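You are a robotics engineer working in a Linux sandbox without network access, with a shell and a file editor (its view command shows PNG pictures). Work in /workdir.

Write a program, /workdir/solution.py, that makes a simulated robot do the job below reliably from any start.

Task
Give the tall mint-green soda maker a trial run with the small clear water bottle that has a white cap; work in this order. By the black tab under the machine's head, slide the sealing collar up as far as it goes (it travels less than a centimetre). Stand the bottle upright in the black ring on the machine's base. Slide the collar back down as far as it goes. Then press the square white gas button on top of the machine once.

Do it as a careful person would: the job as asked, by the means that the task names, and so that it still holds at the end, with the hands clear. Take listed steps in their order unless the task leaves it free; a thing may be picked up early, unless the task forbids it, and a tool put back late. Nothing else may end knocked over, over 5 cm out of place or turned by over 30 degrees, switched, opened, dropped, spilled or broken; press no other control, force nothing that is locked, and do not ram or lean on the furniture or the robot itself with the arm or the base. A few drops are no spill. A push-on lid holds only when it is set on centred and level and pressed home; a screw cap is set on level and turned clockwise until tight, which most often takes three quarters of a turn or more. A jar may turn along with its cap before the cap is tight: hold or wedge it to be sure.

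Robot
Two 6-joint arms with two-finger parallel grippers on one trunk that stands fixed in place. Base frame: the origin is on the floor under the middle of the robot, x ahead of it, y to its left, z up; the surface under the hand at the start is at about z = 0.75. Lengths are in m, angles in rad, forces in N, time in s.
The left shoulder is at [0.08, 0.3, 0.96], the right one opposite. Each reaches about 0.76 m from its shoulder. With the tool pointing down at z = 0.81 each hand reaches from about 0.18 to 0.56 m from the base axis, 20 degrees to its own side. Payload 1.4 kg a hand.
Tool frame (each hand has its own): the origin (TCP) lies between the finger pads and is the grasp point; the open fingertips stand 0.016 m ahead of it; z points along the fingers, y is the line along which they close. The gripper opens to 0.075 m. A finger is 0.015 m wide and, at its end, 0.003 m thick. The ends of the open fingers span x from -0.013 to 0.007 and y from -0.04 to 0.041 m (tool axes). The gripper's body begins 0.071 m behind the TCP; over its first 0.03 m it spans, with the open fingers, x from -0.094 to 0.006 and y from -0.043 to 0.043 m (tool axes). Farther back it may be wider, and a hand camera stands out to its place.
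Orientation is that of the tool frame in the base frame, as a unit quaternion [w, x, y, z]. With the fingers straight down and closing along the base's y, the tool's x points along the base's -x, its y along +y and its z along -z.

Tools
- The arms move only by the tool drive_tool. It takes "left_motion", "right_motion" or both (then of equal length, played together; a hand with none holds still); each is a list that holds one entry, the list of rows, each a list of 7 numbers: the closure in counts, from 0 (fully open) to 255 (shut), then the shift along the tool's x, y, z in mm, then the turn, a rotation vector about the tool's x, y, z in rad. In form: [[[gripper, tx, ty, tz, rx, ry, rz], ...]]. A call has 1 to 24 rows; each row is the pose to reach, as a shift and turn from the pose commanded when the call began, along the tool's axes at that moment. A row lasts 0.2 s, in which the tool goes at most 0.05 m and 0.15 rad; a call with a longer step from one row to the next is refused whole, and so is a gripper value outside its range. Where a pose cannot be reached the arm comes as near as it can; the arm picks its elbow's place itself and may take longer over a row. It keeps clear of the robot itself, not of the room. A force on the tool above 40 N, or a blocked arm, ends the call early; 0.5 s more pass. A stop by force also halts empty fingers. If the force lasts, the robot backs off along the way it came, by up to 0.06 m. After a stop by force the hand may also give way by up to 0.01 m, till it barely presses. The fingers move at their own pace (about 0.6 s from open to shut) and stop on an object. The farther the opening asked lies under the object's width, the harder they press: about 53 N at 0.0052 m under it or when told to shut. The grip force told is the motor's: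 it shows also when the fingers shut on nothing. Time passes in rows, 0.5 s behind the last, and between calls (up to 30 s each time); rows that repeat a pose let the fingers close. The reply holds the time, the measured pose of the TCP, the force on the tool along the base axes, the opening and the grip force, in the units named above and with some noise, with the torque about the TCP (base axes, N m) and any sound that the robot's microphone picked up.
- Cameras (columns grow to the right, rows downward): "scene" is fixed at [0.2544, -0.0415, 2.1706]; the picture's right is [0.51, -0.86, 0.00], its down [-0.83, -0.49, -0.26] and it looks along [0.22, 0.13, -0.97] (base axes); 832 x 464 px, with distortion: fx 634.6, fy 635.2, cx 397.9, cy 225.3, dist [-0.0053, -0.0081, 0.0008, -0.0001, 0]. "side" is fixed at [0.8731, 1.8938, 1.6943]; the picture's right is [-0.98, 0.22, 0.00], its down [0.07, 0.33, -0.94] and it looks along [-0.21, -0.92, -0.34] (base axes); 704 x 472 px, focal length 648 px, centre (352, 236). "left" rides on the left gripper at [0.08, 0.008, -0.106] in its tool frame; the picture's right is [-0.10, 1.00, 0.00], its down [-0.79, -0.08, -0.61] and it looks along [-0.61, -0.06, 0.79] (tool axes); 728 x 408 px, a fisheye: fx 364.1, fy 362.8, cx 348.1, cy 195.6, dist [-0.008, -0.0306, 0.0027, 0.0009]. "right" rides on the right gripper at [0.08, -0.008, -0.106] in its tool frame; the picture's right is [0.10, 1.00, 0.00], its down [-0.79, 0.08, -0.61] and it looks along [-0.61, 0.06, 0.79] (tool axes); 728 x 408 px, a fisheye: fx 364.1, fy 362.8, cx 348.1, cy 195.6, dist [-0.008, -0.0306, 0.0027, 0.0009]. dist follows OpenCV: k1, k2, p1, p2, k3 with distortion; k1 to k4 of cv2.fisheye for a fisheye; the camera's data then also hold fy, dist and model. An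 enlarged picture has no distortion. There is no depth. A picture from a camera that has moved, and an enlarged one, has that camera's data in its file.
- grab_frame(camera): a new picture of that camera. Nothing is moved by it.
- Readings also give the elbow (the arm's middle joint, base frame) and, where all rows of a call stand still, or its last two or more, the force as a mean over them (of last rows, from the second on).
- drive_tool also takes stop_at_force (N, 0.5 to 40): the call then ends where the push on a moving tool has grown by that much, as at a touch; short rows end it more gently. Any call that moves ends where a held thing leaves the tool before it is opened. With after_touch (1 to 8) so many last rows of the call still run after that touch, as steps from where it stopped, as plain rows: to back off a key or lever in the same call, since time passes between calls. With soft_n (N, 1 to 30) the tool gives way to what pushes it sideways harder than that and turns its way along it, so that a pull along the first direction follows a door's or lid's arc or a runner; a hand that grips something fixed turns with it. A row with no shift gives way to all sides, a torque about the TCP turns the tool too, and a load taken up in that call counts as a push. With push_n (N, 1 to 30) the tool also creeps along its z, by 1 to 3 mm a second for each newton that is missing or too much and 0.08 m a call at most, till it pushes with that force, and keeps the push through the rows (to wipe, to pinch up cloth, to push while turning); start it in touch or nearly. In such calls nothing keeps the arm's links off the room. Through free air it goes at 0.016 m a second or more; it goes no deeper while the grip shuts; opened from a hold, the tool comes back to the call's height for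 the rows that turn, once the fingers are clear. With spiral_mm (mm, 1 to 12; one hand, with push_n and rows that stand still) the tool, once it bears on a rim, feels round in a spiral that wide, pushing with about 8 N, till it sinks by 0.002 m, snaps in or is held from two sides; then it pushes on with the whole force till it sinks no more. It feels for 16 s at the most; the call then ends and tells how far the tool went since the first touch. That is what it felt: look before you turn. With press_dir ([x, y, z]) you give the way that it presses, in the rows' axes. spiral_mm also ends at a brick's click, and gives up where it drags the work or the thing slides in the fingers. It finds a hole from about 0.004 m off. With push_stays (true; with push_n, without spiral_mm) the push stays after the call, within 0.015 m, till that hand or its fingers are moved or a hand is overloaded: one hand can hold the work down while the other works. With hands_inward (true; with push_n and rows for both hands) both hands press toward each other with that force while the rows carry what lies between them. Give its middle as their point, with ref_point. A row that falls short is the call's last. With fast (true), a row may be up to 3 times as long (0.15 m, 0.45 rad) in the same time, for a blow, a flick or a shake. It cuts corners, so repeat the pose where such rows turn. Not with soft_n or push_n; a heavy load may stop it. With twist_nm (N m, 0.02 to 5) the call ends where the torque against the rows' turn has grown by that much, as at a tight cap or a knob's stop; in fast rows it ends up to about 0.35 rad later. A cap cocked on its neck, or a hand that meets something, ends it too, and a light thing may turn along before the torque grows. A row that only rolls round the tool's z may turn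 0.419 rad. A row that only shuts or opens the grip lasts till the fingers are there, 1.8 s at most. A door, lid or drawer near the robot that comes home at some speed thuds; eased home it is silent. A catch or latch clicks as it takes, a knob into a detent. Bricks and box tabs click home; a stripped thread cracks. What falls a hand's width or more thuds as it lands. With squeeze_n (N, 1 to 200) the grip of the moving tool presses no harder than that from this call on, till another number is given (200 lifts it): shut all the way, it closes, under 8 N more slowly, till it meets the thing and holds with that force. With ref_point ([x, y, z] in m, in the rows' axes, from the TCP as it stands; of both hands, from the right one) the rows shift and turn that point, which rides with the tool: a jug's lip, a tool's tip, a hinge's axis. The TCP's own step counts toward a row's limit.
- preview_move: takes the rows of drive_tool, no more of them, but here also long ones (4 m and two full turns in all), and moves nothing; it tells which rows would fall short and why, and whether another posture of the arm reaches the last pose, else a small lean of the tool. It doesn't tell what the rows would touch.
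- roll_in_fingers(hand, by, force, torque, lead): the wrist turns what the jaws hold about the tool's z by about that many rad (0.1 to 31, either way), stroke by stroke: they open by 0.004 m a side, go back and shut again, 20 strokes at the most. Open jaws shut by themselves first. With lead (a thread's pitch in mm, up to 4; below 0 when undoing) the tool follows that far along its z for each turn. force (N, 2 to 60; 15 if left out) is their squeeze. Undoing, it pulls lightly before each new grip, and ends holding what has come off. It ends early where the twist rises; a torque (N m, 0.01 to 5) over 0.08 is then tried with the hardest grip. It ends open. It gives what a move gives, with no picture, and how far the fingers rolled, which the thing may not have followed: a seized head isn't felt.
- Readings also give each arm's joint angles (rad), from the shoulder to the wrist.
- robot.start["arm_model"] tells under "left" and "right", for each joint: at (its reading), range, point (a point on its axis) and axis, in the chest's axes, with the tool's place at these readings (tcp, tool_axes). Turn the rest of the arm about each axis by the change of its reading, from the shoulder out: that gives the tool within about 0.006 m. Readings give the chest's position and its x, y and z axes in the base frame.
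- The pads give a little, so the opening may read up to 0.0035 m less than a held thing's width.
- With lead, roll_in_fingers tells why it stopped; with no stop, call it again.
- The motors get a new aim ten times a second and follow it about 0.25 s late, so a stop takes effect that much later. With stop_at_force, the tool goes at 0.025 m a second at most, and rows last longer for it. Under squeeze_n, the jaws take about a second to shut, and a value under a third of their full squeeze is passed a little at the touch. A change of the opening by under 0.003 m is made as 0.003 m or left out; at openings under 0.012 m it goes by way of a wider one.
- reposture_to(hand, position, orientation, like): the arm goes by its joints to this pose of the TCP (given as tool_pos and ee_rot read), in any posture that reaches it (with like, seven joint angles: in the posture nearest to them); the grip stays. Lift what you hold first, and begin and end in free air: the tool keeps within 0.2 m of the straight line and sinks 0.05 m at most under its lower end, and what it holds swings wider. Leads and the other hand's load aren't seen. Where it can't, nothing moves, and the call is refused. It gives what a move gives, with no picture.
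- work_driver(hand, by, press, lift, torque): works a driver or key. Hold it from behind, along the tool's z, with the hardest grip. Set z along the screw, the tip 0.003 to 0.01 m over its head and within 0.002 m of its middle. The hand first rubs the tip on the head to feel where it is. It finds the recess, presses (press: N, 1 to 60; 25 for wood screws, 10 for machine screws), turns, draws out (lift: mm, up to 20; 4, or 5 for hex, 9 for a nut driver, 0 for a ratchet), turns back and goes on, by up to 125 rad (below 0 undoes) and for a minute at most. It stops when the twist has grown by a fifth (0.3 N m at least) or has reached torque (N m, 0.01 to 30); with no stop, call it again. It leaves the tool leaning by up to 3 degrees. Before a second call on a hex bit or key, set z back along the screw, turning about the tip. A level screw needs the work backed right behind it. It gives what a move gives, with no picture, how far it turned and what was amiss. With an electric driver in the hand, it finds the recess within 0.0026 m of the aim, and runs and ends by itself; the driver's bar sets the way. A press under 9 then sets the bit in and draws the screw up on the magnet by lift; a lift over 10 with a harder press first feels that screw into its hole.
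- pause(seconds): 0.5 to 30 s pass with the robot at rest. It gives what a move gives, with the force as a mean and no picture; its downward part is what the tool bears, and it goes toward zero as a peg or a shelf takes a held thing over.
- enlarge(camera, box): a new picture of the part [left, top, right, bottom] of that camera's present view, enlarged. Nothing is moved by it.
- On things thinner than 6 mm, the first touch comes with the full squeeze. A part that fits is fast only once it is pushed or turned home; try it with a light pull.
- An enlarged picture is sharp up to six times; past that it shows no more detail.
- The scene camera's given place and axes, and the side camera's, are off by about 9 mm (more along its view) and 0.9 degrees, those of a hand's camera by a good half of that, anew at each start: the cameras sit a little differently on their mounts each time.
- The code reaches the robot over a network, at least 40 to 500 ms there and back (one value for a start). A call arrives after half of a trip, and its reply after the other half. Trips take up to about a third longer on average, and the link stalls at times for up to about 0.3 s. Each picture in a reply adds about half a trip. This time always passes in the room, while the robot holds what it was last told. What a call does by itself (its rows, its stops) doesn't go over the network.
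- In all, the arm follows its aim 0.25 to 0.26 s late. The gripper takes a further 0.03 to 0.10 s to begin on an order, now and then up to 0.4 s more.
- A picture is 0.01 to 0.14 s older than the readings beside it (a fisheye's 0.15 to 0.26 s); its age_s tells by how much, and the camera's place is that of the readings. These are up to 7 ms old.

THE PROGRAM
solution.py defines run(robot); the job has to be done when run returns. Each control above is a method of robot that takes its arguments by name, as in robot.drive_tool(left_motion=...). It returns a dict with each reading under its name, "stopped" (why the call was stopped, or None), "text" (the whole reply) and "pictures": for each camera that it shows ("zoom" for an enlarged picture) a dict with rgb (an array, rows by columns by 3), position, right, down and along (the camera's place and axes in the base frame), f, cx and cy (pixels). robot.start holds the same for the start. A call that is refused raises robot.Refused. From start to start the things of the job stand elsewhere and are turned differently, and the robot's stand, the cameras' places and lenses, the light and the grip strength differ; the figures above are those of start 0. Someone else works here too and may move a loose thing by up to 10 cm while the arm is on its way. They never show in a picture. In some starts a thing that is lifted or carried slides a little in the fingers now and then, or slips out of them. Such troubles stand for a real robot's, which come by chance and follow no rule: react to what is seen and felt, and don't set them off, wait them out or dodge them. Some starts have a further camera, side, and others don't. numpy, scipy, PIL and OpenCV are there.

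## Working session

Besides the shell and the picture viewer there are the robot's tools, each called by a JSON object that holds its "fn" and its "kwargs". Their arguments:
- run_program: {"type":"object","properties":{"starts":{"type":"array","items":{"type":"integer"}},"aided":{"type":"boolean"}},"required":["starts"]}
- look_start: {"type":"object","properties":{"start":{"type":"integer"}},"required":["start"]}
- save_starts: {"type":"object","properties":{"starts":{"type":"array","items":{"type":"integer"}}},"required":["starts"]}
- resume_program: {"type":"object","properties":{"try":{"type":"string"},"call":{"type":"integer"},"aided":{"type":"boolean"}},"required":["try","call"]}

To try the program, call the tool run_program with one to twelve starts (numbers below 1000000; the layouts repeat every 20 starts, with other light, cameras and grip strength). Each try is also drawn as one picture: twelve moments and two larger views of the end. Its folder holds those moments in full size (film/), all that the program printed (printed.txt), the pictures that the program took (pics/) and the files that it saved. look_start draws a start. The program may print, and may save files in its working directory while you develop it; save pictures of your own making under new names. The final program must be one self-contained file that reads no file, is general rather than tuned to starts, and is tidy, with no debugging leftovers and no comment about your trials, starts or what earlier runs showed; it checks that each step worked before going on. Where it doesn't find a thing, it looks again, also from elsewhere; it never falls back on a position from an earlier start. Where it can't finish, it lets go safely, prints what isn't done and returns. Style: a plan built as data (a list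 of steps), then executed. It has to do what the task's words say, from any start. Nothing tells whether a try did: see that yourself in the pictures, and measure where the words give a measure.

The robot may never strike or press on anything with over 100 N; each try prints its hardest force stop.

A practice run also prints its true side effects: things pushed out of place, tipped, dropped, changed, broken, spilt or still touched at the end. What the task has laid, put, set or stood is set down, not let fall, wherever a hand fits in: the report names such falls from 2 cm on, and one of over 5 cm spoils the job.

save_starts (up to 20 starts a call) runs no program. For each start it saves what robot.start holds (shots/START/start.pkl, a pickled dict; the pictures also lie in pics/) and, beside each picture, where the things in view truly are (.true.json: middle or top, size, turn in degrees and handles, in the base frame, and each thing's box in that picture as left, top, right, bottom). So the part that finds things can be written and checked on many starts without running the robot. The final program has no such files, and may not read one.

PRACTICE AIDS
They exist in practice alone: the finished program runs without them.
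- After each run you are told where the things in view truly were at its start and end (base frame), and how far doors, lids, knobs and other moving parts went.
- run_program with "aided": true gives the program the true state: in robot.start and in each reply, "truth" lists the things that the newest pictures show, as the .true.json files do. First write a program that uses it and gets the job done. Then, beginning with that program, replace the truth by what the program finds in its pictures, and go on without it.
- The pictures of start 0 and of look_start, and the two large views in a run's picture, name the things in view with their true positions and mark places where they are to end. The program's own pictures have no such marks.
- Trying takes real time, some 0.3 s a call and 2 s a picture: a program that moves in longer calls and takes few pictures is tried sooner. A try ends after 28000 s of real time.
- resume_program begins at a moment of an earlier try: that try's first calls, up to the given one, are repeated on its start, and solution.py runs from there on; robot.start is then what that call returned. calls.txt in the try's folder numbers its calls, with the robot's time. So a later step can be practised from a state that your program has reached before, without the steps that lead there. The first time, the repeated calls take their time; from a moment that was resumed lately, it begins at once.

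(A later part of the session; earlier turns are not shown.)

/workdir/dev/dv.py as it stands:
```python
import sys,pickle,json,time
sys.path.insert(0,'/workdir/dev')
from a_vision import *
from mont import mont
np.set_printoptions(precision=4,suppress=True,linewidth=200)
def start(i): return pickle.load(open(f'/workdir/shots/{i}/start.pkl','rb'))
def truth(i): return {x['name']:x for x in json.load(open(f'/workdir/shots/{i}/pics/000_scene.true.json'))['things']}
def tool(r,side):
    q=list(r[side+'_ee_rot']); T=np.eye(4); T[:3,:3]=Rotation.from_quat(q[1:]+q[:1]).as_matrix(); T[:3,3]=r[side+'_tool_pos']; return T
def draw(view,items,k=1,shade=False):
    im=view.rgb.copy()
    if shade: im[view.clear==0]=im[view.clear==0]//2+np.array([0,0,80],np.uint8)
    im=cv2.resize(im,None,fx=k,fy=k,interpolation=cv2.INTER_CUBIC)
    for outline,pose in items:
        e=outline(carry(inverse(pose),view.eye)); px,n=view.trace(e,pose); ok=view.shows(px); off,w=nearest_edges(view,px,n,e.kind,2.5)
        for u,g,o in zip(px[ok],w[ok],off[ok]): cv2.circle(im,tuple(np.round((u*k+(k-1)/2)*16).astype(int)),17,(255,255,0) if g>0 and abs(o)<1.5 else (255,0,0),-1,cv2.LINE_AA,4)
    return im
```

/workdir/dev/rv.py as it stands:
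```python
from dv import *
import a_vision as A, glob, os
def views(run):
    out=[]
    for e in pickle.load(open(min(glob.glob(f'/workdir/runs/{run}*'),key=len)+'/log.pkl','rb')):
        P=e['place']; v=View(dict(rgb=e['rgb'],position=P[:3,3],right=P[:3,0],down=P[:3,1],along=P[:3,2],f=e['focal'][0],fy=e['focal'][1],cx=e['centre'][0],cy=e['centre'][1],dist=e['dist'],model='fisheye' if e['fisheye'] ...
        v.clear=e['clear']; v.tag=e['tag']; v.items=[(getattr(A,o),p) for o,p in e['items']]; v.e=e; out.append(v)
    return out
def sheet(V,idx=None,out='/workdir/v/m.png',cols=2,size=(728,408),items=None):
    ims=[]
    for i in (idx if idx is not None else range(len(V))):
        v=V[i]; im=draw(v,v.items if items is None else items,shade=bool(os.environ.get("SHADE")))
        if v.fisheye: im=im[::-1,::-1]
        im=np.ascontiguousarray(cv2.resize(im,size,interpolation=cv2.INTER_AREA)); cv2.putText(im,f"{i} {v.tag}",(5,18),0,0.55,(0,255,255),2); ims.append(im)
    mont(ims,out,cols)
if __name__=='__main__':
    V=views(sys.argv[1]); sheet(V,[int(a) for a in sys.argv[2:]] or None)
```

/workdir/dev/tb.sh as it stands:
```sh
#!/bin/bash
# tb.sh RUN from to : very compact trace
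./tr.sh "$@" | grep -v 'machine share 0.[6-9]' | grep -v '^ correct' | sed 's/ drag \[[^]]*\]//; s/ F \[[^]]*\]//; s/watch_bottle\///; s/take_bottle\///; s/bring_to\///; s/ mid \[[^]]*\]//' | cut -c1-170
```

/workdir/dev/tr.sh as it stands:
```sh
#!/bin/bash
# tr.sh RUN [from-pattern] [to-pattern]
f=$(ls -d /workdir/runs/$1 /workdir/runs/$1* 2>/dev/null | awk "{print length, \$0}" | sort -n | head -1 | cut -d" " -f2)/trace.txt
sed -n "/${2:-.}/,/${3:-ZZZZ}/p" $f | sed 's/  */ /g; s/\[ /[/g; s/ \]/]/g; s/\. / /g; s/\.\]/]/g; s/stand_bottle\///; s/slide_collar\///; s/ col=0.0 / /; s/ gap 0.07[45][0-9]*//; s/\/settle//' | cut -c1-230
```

{"fn": "run_program", "kwargs": {"starts": [22,23,25,28,30,33,41,46,47,49], "aided": true}}

```text
start 22: the program ran to its end; ended at 215 s after 232 calls; force stops 0; side effects: none; picture: runs/017_start22/film.png
truly, at the start (base frame, m): soda maker sealing collar middle [0.636, 0.08, 1.002], slid to 0.0075 (shut 0.0, open 0.008); spring water bottle middle [0.775, -0.11, 0.85], turned 69.0 degrees; soda maker stand top [0.65, 0.08, 0.764], turned -90.0 degrees; soda maker gas button middle [0.66, 0.08, 1.088], slid to -0.0 (shut 0.0, open 0.004); red napkin middle [0.5, -0.4, 0.752], its own corners [[0.576, -0.477, 0.751], [0.577, -0.47, 0.752], [0.571, -0.472, 0.753], [0.57, -0.473, 0.754]], 26% lying open; red napkin middle [0.499, 0.501, 0.75], its own corners [[0.655, 0.343, 0.751], [0.657, 0.644, 0.755], [0.353, 0.653, 0.751], [0.351, 0.351, 0.751]], 100% lying open; chewable vitamin tablet middle [0.77, 0.322, 0.757], turned 90.0 degrees; chewable vitamin tablet middle [0.77, 0.35, 0.757], turned 90.0 degrees; soda maker middle [0.7, 0.08, 0.922], turned -90.0 degrees; little tablet dish middle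 [0.77, 0.35, 0.756], turned 90.0 degrees; chewable vitamin tablet middle [0.77, 0.378, 0.757], turned 90.0 degrees; sunday pill box lid middle [0.763, 0.486, 0.778], turned to -0.0 degrees (shut 0.0, open 110.0); saturday pill box lid middle [0.763, 0.524, 0.778], turned to -0.0 degrees (shut 0.0, open 110.0)
truly, at the end (base frame, m): soda maker sealing collar middle [0.636, 0.08, 1.002], slid to 0.0075 (shut 0.0, open 0.008); spring water bottle middle [0.648, 0.082, 0.864], turned 115.0 degrees; soda maker stand top [0.65, 0.08, 0.764], turned -90.0 degrees; soda maker gas button middle [0.66, 0.08, 1.089], slid to -0.0 (shut 0.0, open 0.004); red napkin middle [0.5, -0.4, 0.752], its own corners [[0.576, -0.477, 0.751], [0.577, -0.47, 0.752], [0.571, -0.472, 0.753], [0.57, -0.473, 0.754]], 26% lying open; red napkin middle [0.499, 0.501, 0.75], its own corners [[0.655, 0.343, 0.751], [0.657, 0.644, 0.755], [0.353, 0.653, 0.751], [0.351, 0.351, 0.751]], 100% lying open
truly, parts that move: soda maker sealing collar slides from 0 (shut) to 8 (open) mm: 7.5 at the start, -0 to 7.5 on the way, 7.5 at the end; soda maker gas button slides from 0 (shut) to 4 (open) mm: -0 at the start, -0 to 4 on the way, -0 at the end; sunday pill box lid turns from 0 (shut) to 110 (open) degrees: -0 at the start, -0 to -0 on the way, -0 at the end; saturday pill box lid turns from 0 (shut) to 110 (open) degrees: -0 at the start, -0 to -0 on the way, -0 at the end; friday pill box lid turns from 0 (shut) to 110 (open) degrees: -0 at the start, -0 to -0 on the way, -0 at the end; radio volume knob turns from 0 (shut) to 270 (open) degrees: 0 at the start, 0 to 0 on the way, 0 at the end; thursday pill box lid turns from 0 (shut) to 110 (open) degrees: -0 at the start, -0 to -0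 on the way, -0 at the end; radio tuning knob turns from 0 (shut) to 270 (open) degrees: 0 at the start, 0 to 0 on the way, 0 at the end
6 Done: find the soda maker
81 Done: slide the collar up
144 Done: stand the bottle in the ring
184 Done: slide the collar down
215 Done: press the gas button

start 23: the program ran to its end; ended at 265 s after 245 calls; force stops 0; side effects: none; picture: runs/017_start23/film.png
truly, at the start (base frame, m): soda maker sealing collar middle [0.636, 0.13, 1.002], slid to 0.0075 (shut 0.0, open 0.008); spring water bottle middle [0.773, -0.056, 0.85], turned -130.0 degrees; soda maker stand top [0.65, 0.13, 0.764], turned -90.0 degrees; soda maker gas button middle [0.66, 0.13, 1.088], slid to -0.0 (shut 0.0, open 0.004); red napkin middle [0.5, -0.35, 0.752], its own corners [[0.576, -0.427, 0.751], [0.577, -0.42, 0.752], [0.571, -0.422, 0.753], [0.57, -0.423, 0.754]], 26% lying open; red napkin middle [0.499, 0.551, 0.75], its own corners [[0.655, 0.393, 0.751], [0.657, 0.694, 0.755], [0.353, 0.703, 0.751], [0.351, 0.401, 0.751]], 100% lying open; soda maker middle [0.7, 0.13, 0.922], turned -90.0 degrees; chewable vitamin tablet middle [0.77, 0.372, 0.757], turned 90.0 degrees; chewable vitamin tablet middle [0.77, 0.4, 0.757], turned 90.0 degrees; little tablet dish middle [0.77, 0.4, 0.756], turned 90.0 degrees; chewable vitamin tablet middle [0.77, 0.428, 0.757], turned 90.0 degrees
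truly, at the end (base frame, m): soda maker sealing collar middle [0.636, 0.13, 1.002], slid to 0.0075 (shut 0.0, open 0.008); spring water bottle middle [0.648, 0.132, 0.864], turned -94.0 degrees; soda maker stand top [0.65, 0.13, 0.764], turned -90.0 degrees; soda maker gas button middle [0.66, 0.13, 1.089], slid to -0.0 (shut 0.0, open 0.004); red napkin middle [0.5, -0.35, 0.752], its own corners [[0.576, -0.427, 0.751], [0.577, -0.42, 0.752], [0.571, -0.422, 0.753], [0.57, -0.423, 0.754]], 26% lying open; red napkin middle [0.499, 0.551, 0.75], its own corners [[0.655, 0.393, 0.751], [0.657, 0.694, 0.755], [0.353, 0.703, 0.751], [0.351, 0.401, 0.751]], 100% lying open; soda maker middle [0.7, 0.13, 0.922], turned -90.0 degrees
truly, parts that move: soda maker sealing collar slides from 0 (shut) to 8 (open) mm: 7.5 at the start, -0 to 7.5 on the way, 7.5 at the end; soda maker gas button slides from 0 (shut) to 4 (open) mm: -0 at the start, -0 to 4 on the way, -0 at the end; sunday pill box lid turns from 0 (shut) to 110 (open) degrees: -0 at the start, -0 to -0 on the way, -0 at the end; saturday pill box lid turns from 0 (shut) to 110 (open) degrees: -0 at the start, -0 to -0 on the way, -0 at the end; friday pill box lid turns from 0 (shut) to 110 (open) degrees: -0 at the start, -0 to -0 on the way, -0 at the end; radio volume knob turns from 0 (shut) to 270 (open) degrees: 0 at the start, 0 to 0 on the way, 0 at the end; radio tuning knob turns from 0 (shut) to 270 (open) degrees: 0 at the start, 0 to 0 on the way, 0 at the end; thursday pill box lid turns from 0 (shut) to 110 (open) degrees: -0 at the start, -0 to -0 on the way, -0 at the end
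7 Done: find the soda maker
97 Done: slide the collar up
181 Done: stand the bottle in the ring
231 Done: slide the collar down
265 Done: press the gas button

start 25: the program ran to its end; ended at 400 s after 289 calls; force stops 0; side effects: none; picture: runs/017_start25/film.png
truly, at the start (base frame, m): soda maker sealing collar middle [0.536, 0.13, 1.002], slid to 0.0075 (shut 0.0, open 0.008); spring water bottle middle [0.477, -0.158, 0.85], turned -59.0 degrees; soda maker stand top [0.55, 0.13, 0.764], turned -90.0 degrees; soda maker gas button middle [0.56, 0.13, 1.088], slid to -0.0 (shut 0.0, open 0.004); red napkin middle [0.4, -0.35, 0.752], its own corners [[0.476, -0.427, 0.751], [0.477, -0.42, 0.752], [0.471, -0.422, 0.753], [0.47, -0.423, 0.754]], 26% lying open; red napkin middle [0.399, 0.551, 0.75], its own corners [[0.555, 0.393, 0.751], [0.557, 0.694, 0.755], [0.253, 0.703, 0.751], [0.251, 0.401, 0.751]], 100% lying open; soda maker middle [0.6, 0.13, 0.922], turned -90.0 degrees; chewable vitamin tablet middle [0.67, 0.372, 0.757], turned 90.0 degrees; chewable vitamin tablet middle [0.67, 0.4, 0.757], turned 90.0 degrees; little tablet dish middle [0.67, 0.4, 0.756], turned 90.0 degrees; chewable vitamin tablet middle [0.67, 0.428, 0.757], turned 90.0 degrees; sunday pill box lid middle [0.663, 0.536, 0.778], turned to -0.0 degrees (shut 0.0, open 110.0); saturday pill box lid middle [0.663, 0.574, 0.778], turned to -0.0 degrees (shut 0.0, open 110.0); friday pill box lid middle [0.663, 0.612, 0.778], turned to -0.0 degrees (shut 0.0, open 110.0)
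truly, at the end (base frame, m): soda maker sealing collar middle [0.536, 0.13, 1.002], slid to 0.0075 (shut 0.0, open 0.008); spring water bottle middle [0.548, 0.134, 0.864], turned 13.0 degrees; soda maker stand top [0.55, 0.13, 0.764], turned -90.0 degrees; soda maker gas button middle [0.56, 0.13, 1.089], slid to -0.0 (shut 0.0, open 0.004); red napkin middle [0.4, -0.35, 0.752], its own corners [[0.476, -0.427, 0.751], [0.477, -0.42, 0.752], [0.471, -0.422, 0.753], [0.47, -0.423, 0.754]], 26% lying open; soda maker middle [0.6, 0.13, 0.922], turned -90.0 degrees; red napkin middle [0.399, 0.551, 0.75], its own corners [[0.555, 0.393, 0.751], [0.557, 0.694, 0.755], [0.253, 0.703, 0.751], [0.251, 0.401, 0.751]], 100% lying open; chewable vitamin tablet middle [0.67, 0.372, 0.757], turned 90.0 degrees; chewable vitamin tablet middle [0.67, 0.4, 0.757], turned 90.0 degrees; little tablet dish middle [0.67, 0.4, 0.756], turned 90.0 degrees; chewable vitamin tablet middle [0.67, 0.428, 0.757], turned 90.0 degrees
truly, parts that move: soda maker sealing collar slides from 0 (shut) to 8 (open) mm: 7.5 at the start, -0 to 7.5 on the way, 7.5 at the end; soda maker gas button slides from 0 (shut) to 4 (open) mm: -0 at the start, -0 to 4 on the way, -0 at the end; sunday pill box lid turns from 0 (shut) to 110 (open) degrees: -0 at the start, -0 to -0 on the way, -0 at the end; saturday pill box lid turns from 0 (shut) to 110 (open) degrees: -0 at the start, -0 to -0 on the way, -0 at the end; friday pill box lid turns from 0 (shut) to 110 (open) degrees: -0 at the start, -0 to -0 on the way, -0 at the end; radio volume knob turns from 0 (shut) to 270 (open) degrees: 0 at the start, 0 to 0 on the way, 0 at the end; radio tuning knob turns from 0 (shut) to 270 (open) degrees: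 0 at the start, 0 to 0 on the way, 0 at the end; thursday pill box lid turns from 0 (shut) to 110 (open) degrees: -0 at the start, -0 to -0 on the way, -0 at the end
8 Done: find the soda maker
135 Done: slide the collar up
181 Trouble: the right arm was stopped on its way (stopped in row 8 (right hand): the held thing left the tool; the commanded pose is now the measured one).
291 Done: stand the bottle in the ring
355 Done: slide the collar down
400 Done: press the gas button

start 28: the program ran to its end; ended at 257 s after 234 calls; force stops 0; side effects: none; picture: runs/017_start28/film.png
truly, at the start (base frame, m): soda maker sealing collar middle [0.636, 0.13, 1.002], slid to 0.0075 (shut 0.0, open 0.008); spring water bottle middle [0.702, -0.115, 0.85], turned 45.0 degrees; soda maker stand top [0.65, 0.13, 0.764], turned -90.0 degrees; soda maker gas button middle [0.66, 0.13, 1.088], slid to -0.0 (shut 0.0, open 0.004); red napkin middle [0.5, -0.35, 0.752], its own corners [[0.576, -0.427, 0.751], [0.577, -0.42, 0.752], [0.571, -0.422, 0.753], [0.57, -0.423, 0.754]], 26% lying open; red napkin middle [0.499, 0.551, 0.75], its own corners [[0.655, 0.393, 0.751], [0.657, 0.694, 0.755], [0.353, 0.703, 0.751], [0.351, 0.401, 0.751]], 100% lying open; soda maker middle [0.7, 0.13, 0.922], turned -90.0 degrees; chewable vitamin tablet middle [0.77, 0.372, 0.757], turned 90.0 degrees; chewable vitamin tablet middle [0.77, 0.4, 0.757], turned 90.0 degrees; little tablet dish middle [0.77, 0.4, 0.756], turned 90.0 degrees; chewable vitamin tablet middle [0.77, 0.428, 0.757], turned 90.0 degrees; sunday pill box lid middle [0.763, 0.536, 0.778], turned to -0.0 degrees (shut 0.0, open 110.0)
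truly, at the end (base frame, m): soda maker sealing collar middle [0.636, 0.13, 1.002], slid to 0.0075 (shut 0.0, open 0.008); spring water bottle middle [0.65, 0.131, 0.864], turned 72.0 degrees; soda maker stand top [0.65, 0.13, 0.764], turned -90.0 degrees; soda maker gas button middle [0.66, 0.13, 1.089], slid to -0.0 (shut 0.0, open 0.004); red napkin middle [0.5, -0.35, 0.752], its own corners [[0.576, -0.427, 0.751], [0.577, -0.42, 0.752], [0.571, -0.422, 0.753], [0.57, -0.423, 0.754]], 26% lying open; red napkin middle [0.499, 0.551, 0.75], its own corners [[0.655, 0.393, 0.751], [0.657, 0.694, 0.755], [0.353, 0.703, 0.751], [0.351, 0.401, 0.751]], 100% lying open; soda maker middle [0.7, 0.13, 0.922], turned -90.0 degrees
truly, parts that move: soda maker sealing collar slides from 0 (shut) to 8 (open) mm: 7.5 at the start, -0 to 7.5 on the way, 7.5 at the end; soda maker gas button slides from 0 (shut) to 4 (open) mm: -0 at the start, -0 to 4 on the way, -0 at the end; sunday pill box lid turns from 0 (shut) to 110 (open) degrees: -0 at the start, -0 to -0 on the way, -0 at the end; saturday pill box lid turns from 0 (shut) to 110 (open) degrees: -0 at the start, -0 to -0 on the way, -0 at the end; friday pill box lid turns from 0 (shut) to 110 (open) degrees: -0 at the start, -0 to -0 on the way, -0 at the end; radio volume knob turns from 0 (shut) to 270 (open) degrees: 0 at the start, 0 to 0 on the way, 0 at the end; radio tuning knob turns from 0 (shut) to 270 (open) degrees: 0 at the start, 0 to 0 on the way, 0 at the end; thursday pill box lid turns from 0 (shut) to 110 (open) degrees: -0 at the start, -0 to -0 on the way, -0 at the end
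7 Done: find the soda maker
98 Done: slide the collar up
171 Done: stand the bottle in the ring
222 Done: slide the collar down
257 Done: press the gas button

start 30: the program ran to its end; ended at 280 s after 232 calls; force stops 0; side effects: none; picture: runs/017_start30/film.png
truly, at the start (base frame, m): soda maker sealing collar middle [0.586, 0.13, 1.002], slid to 0.0075 (shut 0.0, open 0.008); spring water bottle middle [0.744, -0.037, 0.85], turned 90.0 degrees; soda maker stand top [0.6, 0.13, 0.764], turned -90.0 degrees; soda maker gas button middle [0.61, 0.13, 1.088], slid to -0.0 (shut 0.0, open 0.004); red napkin middle [0.45, -0.35, 0.752], its own corners [[0.526, -0.427, 0.751], [0.527, -0.42, 0.752], [0.521, -0.422, 0.753], [0.52, -0.423, 0.754]], 26% lying open; red napkin middle [0.449, 0.551, 0.75], its own corners [[0.605, 0.393, 0.751], [0.607, 0.694, 0.755], [0.303, 0.703, 0.751], [0.301, 0.401, 0.751]], 100% lying open; soda maker middle [0.65, 0.13, 0.922], turned -90.0 degrees; chewable vitamin tablet middle [0.72, 0.372, 0.757], turned 90.0 degrees; chewable vitamin tablet middle [0.72, 0.4, 0.757], turned 90.0 degrees; little tablet dish middle [0.72, 0.4, 0.756], turned 90.0 degrees; chewable vitamin tablet middle [0.72, 0.428, 0.757], turned 90.0 degrees; sunday pill box lid middle [0.713, 0.536, 0.778], turned to -0.0 degrees (shut 0.0, open 110.0); saturday pill box lid middle [0.713, 0.574, 0.778], turned to -0.0 degrees (shut 0.0, open 110.0)
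truly, at the end (base frame, m): soda maker sealing collar middle [0.586, 0.13, 1.002], slid to 0.0075 (shut 0.0, open 0.008); spring water bottle middle [0.598, 0.132, 0.864], turned 129.0 degrees; soda maker stand top [0.6, 0.13, 0.764], turned -90.0 degrees; soda maker gas button middle [0.61, 0.13, 1.089], slid to -0.0 (shut 0.0, open 0.004); red napkin middle [0.45, -0.35, 0.752], its own corners [[0.526, -0.427, 0.751], [0.527, -0.42, 0.752], [0.521, -0.422, 0.753], [0.52, -0.423, 0.754]], 26% lying open; soda maker middle [0.65, 0.13, 0.922], turned -90.0 degrees; red napkin middle [0.449, 0.551, 0.75], its own corners [[0.605, 0.393, 0.751], [0.607, 0.694, 0.755], [0.303, 0.703, 0.751], [0.301, 0.401, 0.751]], 100% lying open
truly, parts that move: soda maker sealing collar slides from 0 (shut) to 8 (open) mm: 7.5 at the start, -0 to 7.5 on the way, 7.5 at the end; soda maker gas button slides from 0 (shut) to 4 (open) mm: -0 at the start, -0 to 4 on the way, -0 at the end; sunday pill box lid turns from 0 (shut) to 110 (open) degrees: -0 at the start, -0 to -0 on the way, -0 at the end; saturday pill box lid turns from 0 (shut) to 110 (open) degrees: -0 at the start, -0 to -0 on the way, -0 at the end; friday pill box lid turns from 0 (shut) to 110 (open) degrees: -0 at the start, -0 to -0 on the way, -0 at the end; radio volume knob turns from 0 (shut) to 270 (open) degrees: 0 at the start, 0 to 0 on the way, 0 at the end; radio tuning knob turns from 0 (shut) to 270 (open) degrees: 0 at the start, 0 to 0 on the way, 0 at the end; thursday pill box lid turns from 0 (shut) to 110 (open) degrees: -0 at the start, -0 to -0 on the way, -0 at the end
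8 Done: find the soda maker
103 Done: slide the collar up
194 Done: stand the bottle in the ring
243 Done: slide the collar down
280 Done: press the gas button

start 33: the program ran to its end; ended at 262 s after 269 calls; force stops 0; side effects: none; picture: runs/017_start33/film.png
truly, at the start (base frame, m): soda maker sealing collar middle [0.536, 0.03, 1.002], slid to 0.0075 (shut 0.0, open 0.008); spring water bottle middle [0.529, -0.179, 0.85], turned -10.0 degrees; soda maker stand top [0.55, 0.03, 0.764], turned -90.0 degrees; soda maker gas button middle [0.56, 0.03, 1.088], slid to -0.0 (shut 0.0, open 0.004); red napkin middle [0.399, 0.451, 0.75], its own corners [[0.555, 0.293, 0.751], [0.557, 0.594, 0.755], [0.253, 0.603, 0.751], [0.251, 0.301, 0.751]], 100% lying open; red napkin middle [0.4, -0.45, 0.752], its own corners [[0.476, -0.527, 0.751], [0.477, -0.52, 0.752], [0.471, -0.522, 0.753], [0.47, -0.523, 0.754]], 26% lying open; chewable vitamin tablet middle [0.67, 0.3, 0.757], turned 90.0 degrees; chewable vitamin tablet middle [0.67, 0.328, 0.757], turned 90.0 degrees; chewable vitamin tablet middle [0.67, 0.272, 0.757], turned 90.0 degrees; little tablet dish middle [0.67, 0.3, 0.756], turned 90.0 degrees; sunday pill box lid middle [0.663, 0.436, 0.778], turned to -0.0 degrees (shut 0.0, open 110.0); saturday pill box lid middle [0.663, 0.474, 0.778], turned to -0.0 degrees (shut 0.0, open 110.0); friday pill box lid middle [0.663, 0.512, 0.778], turned to -0.0 degrees (shut 0.0, open 110.0); soda maker middle [0.6, 0.03, 0.922], turned -90.0 degrees; thursday pill box lid middle [0.663, 0.55, 0.778], turned to -0.0 degrees (shut 0.0, open 110.0); weekly pill box middle [0.67, 0.55, 0.763], turned -90.0 degrees
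truly, at the end (base frame, m): soda maker sealing collar middle [0.536, 0.03, 1.002], slid to 0.0075 (shut 0.0, open 0.008); spring water bottle middle [0.551, 0.032, 0.864], turned 46.0 degrees; soda maker stand top [0.55, 0.03, 0.764], turned -90.0 degrees; soda maker gas button middle [0.56, 0.03, 1.089], slid to -0.0 (shut 0.0, open 0.004); red napkin middle [0.399, 0.451, 0.75], its own corners [[0.555, 0.293, 0.751], [0.557, 0.594, 0.755], [0.253, 0.603, 0.751], [0.251, 0.301, 0.751]], 100% lying open; red napkin middle [0.4, -0.45, 0.752], its own corners [[0.476, -0.527, 0.751], [0.477, -0.52, 0.752], [0.471, -0.522, 0.753], [0.47, -0.523, 0.754]], 26% lying open; soda maker middle [0.6, 0.03, 0.922], turned -90.0 degrees; chewable vitamin tablet middle [0.67, 0.3, 0.757], turned 90.0 degrees; chewable vitamin tablet middle [0.67, 0.272, 0.757], turned 90.0 degrees; chewable vitamin tablet middle [0.67, 0.328, 0.757], turned 90.0 degrees; little tablet dish middle [0.67, 0.3, 0.756], turned 90.0 degrees; sunday pill box lid middle [0.663, 0.436, 0.778], turned to -0.0 degrees (shut 0.0, open 110.0)
truly, parts that move: soda maker sealing collar slides from 0 (shut) to 8 (open) mm: 7.5 at the start, -0 to 7.5 on the way, 7.5 at the end; soda maker gas button slides from 0 (shut) to 4 (open) mm: -0 at the start, -0 to 4 on the way, -0 at the end; sunday pill box lid turns from 0 (shut) to 110 (open) degrees: -0 at the start, -0 to -0 on the way, -0 at the end; saturday pill box lid turns from 0 (shut) to 110 (open) degrees: -0 at the start, -0 to -0 on the way, -0 at the end; friday pill box lid turns from 0 (shut) to 110 (open) degrees: -0 at the start, -0 to -0 on the way, -0 at the end; thursday pill box lid turns from 0 (shut) to 110 (open) degrees: -0 at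 the start, -0 to -0 on the way, -0 at the end; radio volume knob turns from 0 (shut) to 270 (open) degrees: 0 at the start, 0 to 0 on the way, 0 at the end; radio tuning knob turns from 0 (shut) to 270 (open) degrees: 0 at the start, 0 to 0 on the way, 0 at the end
7 Done: find the soda maker
83 Done: slide the collar up
110 Trouble: the right arm was stopped on its way (stopped in row 5 (right hand): the held thing left the tool; the commanded pose is now the measured one).
188 Done: stand the bottle in the ring
231 Done: slide the collar down
262 Done: press the gas button

start 41: the program ran to its end; ended at 224 s after 231 calls; force stops 0; side effects: none; picture: runs/017_start41/film.png
truly, at the start (base frame, m): soda maker sealing collar middle [0.586, 0.08, 1.002], slid to 0.0075 (shut 0.0, open 0.008); spring water bottle middle [0.571, -0.095, 0.85], turned 46.0 degrees; soda maker stand top [0.6, 0.08, 0.764], turned -90.0 degrees; soda maker gas button middle [0.61, 0.08, 1.088], slid to -0.0 (shut 0.0, open 0.004); red napkin middle [0.45, -0.4, 0.752], its own corners [[0.526, -0.477, 0.751], [0.527, -0.47, 0.752], [0.521, -0.472, 0.753], [0.52, -0.473, 0.754]], 26% lying open; red napkin middle [0.449, 0.501, 0.75], its own corners [[0.605, 0.343, 0.751], [0.607, 0.644, 0.755], [0.303, 0.653, 0.751], [0.301, 0.351, 0.751]], 100% lying open; chewable vitamin tablet middle [0.72, 0.322, 0.757], turned 90.0 degrees; chewable vitamin tablet middle [0.72, 0.35, 0.757], turned 90.0 degrees; little tablet dish middle [0.72, 0.35, 0.756], turned 90.0 degrees; chewable vitamin tablet middle [0.72, 0.378, 0.757], turned 90.0 degrees; soda maker middle [0.65, 0.08, 0.922], turned -90.0 degrees; sunday pill box lid middle [0.713, 0.486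, 0.778], turned to -0.0 degrees (shut 0.0, open 110.0); saturday pill box lid middle [0.713, 0.524, 0.778], turned to -0.0 degrees (shut 0.0, open 110.0); friday pill box lid middle [0.713, 0.562, 0.778], turned to -0.0 degrees (shut 0.0, open 110.0); thursday pill box lid middle [0.713, 0.6, 0.778], turned to -0.0 degrees (shut 0.0, open 110.0)
truly, at the end (base frame, m): soda maker sealing collar middle [0.586, 0.08, 1.002], slid to 0.0075 (shut 0.0, open 0.008); spring water bottle middle [0.598, 0.085, 0.864], turned 86.0 degrees; soda maker stand top [0.6, 0.08, 0.764], turned -90.0 degrees; soda maker gas button middle [0.61, 0.08, 1.089], slid to -0.0 (shut 0.0, open 0.004); red napkin middle [0.45, -0.4, 0.752], its own corners [[0.526, -0.477, 0.751], [0.527, -0.47, 0.752], [0.521, -0.472, 0.753], [0.52, -0.473, 0.754]], 26% lying open; red napkin middle [0.449, 0.501, 0.75], its own corners [[0.605, 0.343, 0.751], [0.607, 0.644, 0.755], [0.303, 0.653, 0.751], [0.301, 0.351, 0.751]], 100% lying open; soda maker middle [0.65, 0.08, 0.922], turned -90.0 degrees
truly, parts that move: soda maker sealing collar slides from 0 (shut) to 8 (open) mm: 7.5 at the start, -0 to 7.5 on the way, 7.5 at the end; soda maker gas button slides from 0 (shut) to 4 (open) mm: -0 at the start, -0 to 4 on the way, -0 at the end; sunday pill box lid turns from 0 (shut) to 110 (open) degrees: -0 at the start, -0 to -0 on the way, -0 at the end; saturday pill box lid turns from 0 (shut) to 110 (open) degrees: -0 at the start, -0 to -0 on the way, -0 at the end; friday pill box lid turns from 0 (shut) to 110 (open) degrees: -0 at the start, -0 to -0 on the way, -0 at the end; thursday pill box lid turns from 0 (shut) to 110 (open) degrees: -0 at the start, -0 to -0 on the way, -0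 at the end; radio volume knob turns from 0 (shut) to 270 (open) degrees: 0 at the start, 0 to 0 on the way, 0 at the end; radio tuning knob turns from 0 (shut) to 270 (open) degrees: 0 at the start, 0 to 0 on the way, 0 at the end
6 Done: find the soda maker
79 Done: slide the collar up
137 Trouble: the bottle doesn't stand in the middle of the ring.
153 Done: stand the bottle in the ring
192 Done: slide the collar down
224 Done: press the gas button

start 46: the program ran to its end; ended at 223 s after 224 calls; force stops 0; side effects: none; picture: runs/017_start46/film.png
truly, at the start (base frame, m): soda maker sealing collar middle [0.636, 0.08, 1.002], slid to 0.0075 (shut 0.0, open 0.008); spring water bottle middle [0.52, -0.092, 0.85], turned 128.0 degrees; soda maker stand top [0.65, 0.08, 0.764], turned -90.0 degrees; soda maker gas button middle [0.66, 0.08, 1.088], slid to -0.0 (shut 0.0, open 0.004); red napkin middle [0.5, -0.4, 0.752], its own corners [[0.576, -0.477, 0.751], [0.577, -0.47, 0.752], [0.571, -0.472, 0.753], [0.57, -0.473, 0.754]], 26% lying open; red napkin middle [0.499, 0.501, 0.75], its own corners [[0.655, 0.343, 0.751], [0.657, 0.644, 0.755], [0.353, 0.653, 0.751], [0.351, 0.351, 0.751]], 100% lying open; chewable vitamin tablet middle [0.77, 0.322, 0.757], turned 90.0 degrees; soda maker middle [0.7, 0.08, 0.922], turned -90.0 degrees; chewable vitamin tablet middle [0.77, 0.35, 0.757], turned 90.0 degrees; little tablet dish middle [0.77, 0.35, 0.756], turned 90.0 degrees; chewable vitamin tablet middle [0.77, 0.378, 0.757], turned 90.0 degrees; sunday pill box lid middle [0.763, 0.486, 0.778], turned to -0.0 degrees (shut 0.0, open 110.0); saturday pill box lid middle [0.763, 0.524, 0.778], turned to -0.0 degrees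 (shut 0.0, open 110.0)
truly, at the end (base frame, m): soda maker sealing collar middle [0.636, 0.08, 1.002], slid to 0.0075 (shut 0.0, open 0.008); spring water bottle middle [0.647, 0.081, 0.864], turned 163.0 degrees; soda maker stand top [0.65, 0.08, 0.764], turned -90.0 degrees; soda maker gas button middle [0.66, 0.08, 1.089], slid to -0.0 (shut 0.0, open 0.004); red napkin middle [0.5, -0.4, 0.752], its own corners [[0.576, -0.477, 0.751], [0.577, -0.47, 0.752], [0.571, -0.472, 0.753], [0.57, -0.473, 0.754]], 26% lying open; red napkin middle [0.499, 0.501, 0.75], its own corners [[0.655, 0.343, 0.751], [0.657, 0.644, 0.755], [0.353, 0.653, 0.751], [0.351, 0.351, 0.751]], 100% lying open
truly, parts that move: soda maker sealing collar slides from 0 (shut) to 8 (open) mm: 7.5 at the start, -0 to 7.5 on the way, 7.5 at the end; soda maker gas button slides from 0 (shut) to 4 (open) mm: -0 at the start, -0 to 4 on the way, -0 at the end; sunday pill box lid turns from 0 (shut) to 110 (open) degrees: -0 at the start, -0 to -0 on the way, -0 at the end; saturday pill box lid turns from 0 (shut) to 110 (open) degrees: -0 at the start, -0 to -0 on the way, -0 at the end; friday pill box lid turns from 0 (shut) to 110 (open) degrees: -0 at the start, -0 to -0 on the way, -0 at the end; radio volume knob turns from 0 (shut) to 270 (open) degrees: 0 at the start, 0 to 0 on the way, 0 at the end; radio tuning knob turns from 0 (shut) to 270 (open) degrees: 0 at the start, 0 to 0 on the way, 0 at the end; thursday pill box lid turns from 0 (shut) to 110 (open) degrees: -0 at the start, -0 to -0 on the way, -0 at the end
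7 Done: find the soda maker
82 Done: slide the collar up
150 Done: stand the bottle in the ring
191 Done: slide the collar down
223 Done: press the gas button

start 47: the program ran to its end; ended at 250 s after 239 calls; force stops 0; side effects: none; picture: runs/017_start47/film.png
truly, at the start (base frame, m): soda maker sealing collar middle [0.586, 0.08, 1.002], slid to 0.0075 (shut 0.0, open 0.008); spring water bottle middle [0.603, -0.239, 0.85], turned 20.0 degrees; soda maker stand top [0.6, 0.08, 0.764], turned -90.0 degrees; soda maker gas button middle [0.61, 0.08, 1.088], slid to -0.0 (shut 0.0, open 0.004); red napkin middle [0.45, -0.4, 0.752], its own corners [[0.526, -0.477, 0.751], [0.527, -0.47, 0.752], [0.521, -0.472, 0.753], [0.52, -0.473, 0.754]], 26% lying open; red napkin middle [0.449, 0.501, 0.75], its own corners [[0.605, 0.343, 0.751], [0.607, 0.644, 0.755], [0.303, 0.653, 0.751], [0.301, 0.351, 0.751]], 100% lying open; chewable vitamin tablet middle [0.72, 0.322, 0.757], turned 90.0 degrees; chewable vitamin tablet middle [0.72, 0.35, 0.757], turned 90.0 degrees; little tablet dish middle [0.72, 0.35, 0.756], turned 90.0 degrees; chewable vitamin tablet middle [0.72, 0.378, 0.757], turned 90.0 degrees; soda maker middle [0.65, 0.08, 0.922], turned -90.0 degrees; sunday pill box lid middle [0.713, 0.486, 0.778], turned to -0.0 degrees (shut 0.0, open 110.0); saturday pill box lid middle [0.713, 0.524, 0.778], turned to -0.0 degrees (shut 0.0, open 110.0); friday pill box lid middle [0.713, 0.562, 0.778], turned to -0.0 degrees (shut 0.0, open 110.0); thursday pill box lid middle [0.713, 0.6, 0.778], turned to -0.0 degrees (shut 0.0, open 110.0)
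truly, at the end (base frame, m): soda maker sealing collar middle [0.586, 0.08, 1.002], slid to 0.0075 (shut 0.0, open 0.008); spring water bottle middle [0.598, 0.082, 0.864], turned 73.0 degrees; soda maker stand top [0.6, 0.08, 0.764], turned -90.0 degrees; soda maker gas button middle [0.61, 0.08, 1.089], slid to -0.0 (shut 0.0, open 0.004); red napkin middle [0.45, -0.4, 0.752], its own corners [[0.526, -0.477, 0.751], [0.527, -0.47, 0.752], [0.521, -0.472, 0.753], [0.52, -0.473, 0.754]], 26% lying open; red napkin middle [0.449, 0.501, 0.75], its own corners [[0.605, 0.343, 0.751], [0.607, 0.644, 0.755], [0.303, 0.653, 0.751], [0.301, 0.351, 0.751]], 100% lying open; soda maker middle [0.65, 0.08, 0.922], turned -90.0 degrees
truly, parts that move: soda maker sealing collar slides from 0 (shut) to 8 (open) mm: 7.5 at the start, -0 to 7.5 on the way, 7.5 at the end; soda maker gas button slides from 0 (shut) to 4 (open) mm: -0 at the start, -0 to 4 on the way, -0 at the end; sunday pill box lid turns from 0 (shut) to 110 (open) degrees: -0 at the start, -0 to -0 on the way, -0 at the end; saturday pill box lid turns from 0 (shut) to 110 (open) degrees: -0 at the start, -0 to -0 on the way, -0 at the end; friday pill box lid turns from 0 (shut) to 110 (open) degrees: -0 at the start, -0 to -0 on the way, -0 at the end; thursday pill box lid turns from 0 (shut) to 110 (open) degrees: -0 at the start, -0 to -0 on the way, -0 at the end; radio volume knob turns from 0 (shut) to 270 (open) degrees: 0 at the start, 0 to 0 on the way, 0 at the end; radio tuning knob turns from 0 (shut) to 270 (open) degrees: 0 at the start, 0 to 0 on the way, 0 at the end
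7 Done: find the soda maker
93 Done: slide the collar up
167 Done: stand the bottle in the ring
215 Done: slide the collar down
250 Done: press the gas button

start 49: the program ran to its end; ended at 301 s after 250 calls; force stops 0; side effects: none; picture: runs/017_start49/film.png
truly, at the start (base frame, m): soda maker sealing collar middle [0.536, 0.13, 1.002], slid to 0.0075 (shut 0.0, open 0.008); spring water bottle middle [0.515, -0.041, 0.85], turned -8.0 degrees; soda maker stand top [0.55, 0.13, 0.764], turned -90.0 degrees; soda maker gas button middle [0.56, 0.13, 1.088], slid to -0.0 (shut 0.0, open 0.004); red napkin middle [0.4, -0.35, 0.752], its own corners [[0.476, -0.427, 0.751], [0.477, -0.42, 0.752], [0.471, -0.422, 0.753], [0.47, -0.423, 0.754]], 26% lying open; soda maker middle [0.6, 0.13, 0.922], turned -90.0 degrees; red napkin middle [0.399, 0.551, 0.75], its own corners [[0.555, 0.393, 0.751], [0.557, 0.694, 0.755], [0.253, 0.703, 0.751], [0.251, 0.401, 0.751]], 100% lying open; chewable vitamin tablet middle [0.67, 0.372, 0.757], turned 90.0 degrees; chewable vitamin tablet middle [0.67, 0.4, 0.757], turned 90.0 degrees; little tablet dish middle [0.67, 0.4, 0.756], turned 90.0 degrees; chewable vitamin tablet middle [0.67, 0.428, 0.757], turned 90.0 degrees; sunday pill box lid middle [0.663, 0.536, 0.778], turned to -0.0 degrees (shut 0.0, open 110.0); saturday pill box lid middle [0.663, 0.574, 0.778], turned to -0.0 degrees (shut 0.0, open 110.0); friday pill box lid middle [0.663, 0.612, 0.778], turned to -0.0 degrees (shut 0.0, open 110.0)
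truly, at the end (base frame, m): soda maker sealing collar middle [0.536, 0.13, 1.002], slid to 0.0075 (shut 0.0, open 0.008); spring water bottle middle [0.548, 0.132, 0.864], turned 23.0 degrees; soda maker stand top [0.55, 0.13, 0.764], turned -90.0 degrees; soda maker gas button middle [0.56, 0.13, 1.089], slid to -0.0 (shut 0.0, open 0.004); red napkin middle [0.4, -0.35, 0.752], its own corners [[0.476, -0.427, 0.751], [0.477, -0.42, 0.752], [0.471, -0.422, 0.753], [0.47, -0.423, 0.754]], 26% lying open; soda maker middle [0.6, 0.13, 0.922], turned -90.0 degrees; red napkin middle [0.399, 0.551, 0.75], its own corners [[0.555, 0.393, 0.751], [0.557, 0.694, 0.755], [0.253, 0.703, 0.751], [0.251, 0.401, 0.751]], 100% lying open; chewable vitamin tablet middle [0.67, 0.372, 0.757], turned 90.0 degrees; chewable vitamin tablet middle [0.67, 0.4, 0.757], turned 90.0 degrees; little tablet dish middle [0.67, 0.4, 0.756], turned 90.0 degrees
truly, parts that move: soda maker sealing collar slides from 0 (shut) to 8 (open) mm: 7.5 at the start, -0 to 7.5 on the way, 7.5 at the end; soda maker gas button slides from 0 (shut) to 4 (open) mm: -0 at the start, -0 to 4 on the way, -0 at the end; sunday pill box lid turns from 0 (shut) to 110 (open) degrees: -0 at the start, -0 to -0 on the way, -0 at the end; saturday pill box lid turns from 0 (shut) to 110 (open) degrees: -0 at the start, -0 to -0 on the way, -0 at the end; friday pill box lid turns from 0 (shut) to 110 (open) degrees: -0 at the start, -0 to -0 on the way, -0 at the end; radio volume knob turns from 0 (shut) to 270 (open) degrees: 0 at the start, 0 to 0 on the way, 0 at the end; radio tuning knob turns from 0 (shut) to 270 (open) degrees: 0 at the start, 0 to 0 on the way, 0 at the end; thursday pill box lid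 turns from 0 (shut) to 110 (open) degrees: -0 at the start, -0 to -0 on the way, -0 at the end
8 Done: find the soda maker
120 Done: slide the collar up
205 Done: stand the bottle in the ring
262 Done: slide the collar down
301 Done: press the gas button
```

```bash
cd /workdir/dev && for s in 25 33; do ./tb.sh 017_start$s "take_bottle grip" "found bottle" | head -7; echo; done; ./tb.sh 017_start41 "lower nudge" "Done: stand" | head -24; for r in ../runs/017_start*; do sed '/take_bottle grip/q' $r/trace.txt | grep -o 'B=\[[^]]*\]' | uniq | tr -s ' ' | tr '\n' ' '; echo; done | awk 'NF>5'
```

```text
#124 168 r take_bottle grip [-63 -294.8 79.1] gap 0.0581 B=[-73 -288 -14]/0
#126 171 r lift push [-62.4 -294.2 81.2] load 5.0 rise 2.1 gap 0.0581 B=[-73 -288 -14]/0
#128 174 r lift nudge [-62.5 -294.9 110.1] miss [0.5 -0.1 -0] 0.2 gap 0.0581 B=[-74 -288 14]/0
 !! drive_tool ['stopped in row 8 (right hand): the held thing left the tool; the commanded pose is now the measured one']
#132 181 r stand_bottle travel [-51.5 -243.2 149] miss [32.8 -146 38.9] 51.0 gap 0.0345 B=[-75 -245 -13]/3
>>> Trouble: the right arm was stopped on its way (stopped in row 8 (right hand): the held thing left the tool; the commanded pose is now the measured one).
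#134 183 r withdraw/let_go/leave grip [-51.3 -243.4 148.8] B=[-77 -251 -14]/0

#108 105 r take_bottle grip [-9.7 -208.9 82] gap 0.0575 B=[-21 -209 -14]/0
#110 107 r lift push [-8.7 -209.4 84.3] load 5.0 rise 2.3 gap 0.0575 B=[-21 -209 -14]/0
 !! drive_tool ['stopped in row 5 (right hand): the held thing left the tool; the commanded pose is now the measured one']
#114 110 r lift nudge [5.8 -206 156.2] miss [15.5 2.7 43.2] 8.8 gap 0.0272 B=[-22 -209 -14]/0
>>> Trouble: the right arm was stopped on its way (stopped in row 5 (right hand): the held thing left the tool; the commanded pose is now the measured one).
#116 112 r withdraw/let_go/leave grip [5.7 -205.8 156.3] B=[-22 -209 -14]/0
#118 114 r withdraw/let_go/leave nudge [-61.7 -224 153.8] miss [-0.1 0.9 -2.5] 0.6 B=[-22 -209 -14]/0

#125 117 r lower nudge [1.1 -1.3 109.1] miss [4.2 -0.4 2.5] 1.0 gap 0.0592 B=[1 3 9]/2
#127 118 r lower nudge [-4.5 -0.5 101.7] miss [-1.4 0.3 -4.9] 0.7 gap 0.0592 B=[-3 1 1]/2
#129 120 r lower nudge [-3.9 -1.9 102.1] miss [-0.8 -1 -4.5] 0.7 gap 0.0592 B=[-3 1 1]/2
#131 121 r lower nudge [-3.1 -0.7 107.9] miss [0.1 0.1 1.3] 0.2 gap 0.0592 B=[-3 2 7]/2
#133 124 r lower nudge [-2.6 -0.6 100.1] miss [0.5 0.2 3.5] 0.5 gap 0.0592 B=[-2 2 1]/1
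#135 126 r lower push [-3.2 -1.3 97.3] load -1.0 rise -2.8 gap 0.0592 B=[-2 2 1]/1
 view 17 l locate bottle share 0.57 hits 75 foot [-0.8 3 -0.4] lean 0.4 B=[-2 2 1]/1
#138 127 r let_go/leave push [-3.4 -0.9 97.6] load 0.0 rise 0.3 gap 0.0592 B=[-2 2 -0]/1
#140 129 r let_go/leave grip [-3.6 -0.3 98.1] B=[-2 5 -0]/0
#142 131 r let_go/leave nudge [-39.4 -62.2 94.1] miss [-1.6 -0.1 -3.2] 1.0 B=[-2 5 -0]/0
#144 133 r let_go/leave nudge [-62.2 -106.2 129.9] miss [0.4 -0.6 2.6] 1.0 B=[-2 5 -0]/0
#146 137 r let_go/leave travel [-257.3 -363.1 271.2] miss [-1.6 0.9 -4.8] 0.9 B=[-2 5 -0]/0
 view 18 l stands_in_ring/locate bottle share 0.48 hits 63 foot [-6.3 18.1 2] lean 0.4 B=[-2 5 -0]/0
>>> Trouble: the bottle doesn't stand in the middle of the ring.
#149 140 l withdraw/leave travel [-254.6 234.6 272.9] miss [-0.6 -1.4 -3.1] 0.7 B=[-2 5 -0]/0
 view 19 scene machine share 0.17 hits 42 
#152 143 r find_bottle travel [-255.4 -364.9 276.2] miss [-0.6 -1 0.2] 0.4 B=[-2 5 -0]/0
#155 146 r find_bottle/look_round travel [-257.6 -364.3 274.2] miss [-2.8 -0.4 -1.8] 0.4 B=[-2 5 -0]/0
 found bottle [-13.8 -10.3 0] B=[-2 5 -0]/0
 candidates [(0.52, 0.7), (0.26, 0.28), (0.33, 0.37), (0.32, 0.2), (0.15, 0.37), (0.05, 0.36), (0.26, 0.57), (0.07, 0.39)]
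#159 149 l turn_watch travel [-75.8 151.6 152.8] miss [-1.5 4.1 2.8] 0.7 B=[-2 5 -0]/0
 view 24 l stands_in_ring/locate bottle share 0.53 hits 70 foot [-1.1 6.7 -0.2] lean 0.2 B=[-2 5 -0]/0
#163 153 l withdraw/leave travel [-255.2 234.6 272.5] miss [-1.3 -1.6 -3.5] 0.9 B=[-2 5 -0]/0
>>> Done: stand the bottle in the ring
B=[ 52. -245. -14.] B=[ 52. -244. -14.] 
```

```bash
cd /workdir/dev && python3 rv.py 017_start41 17 18 24 23
```

```text
(no output)
```

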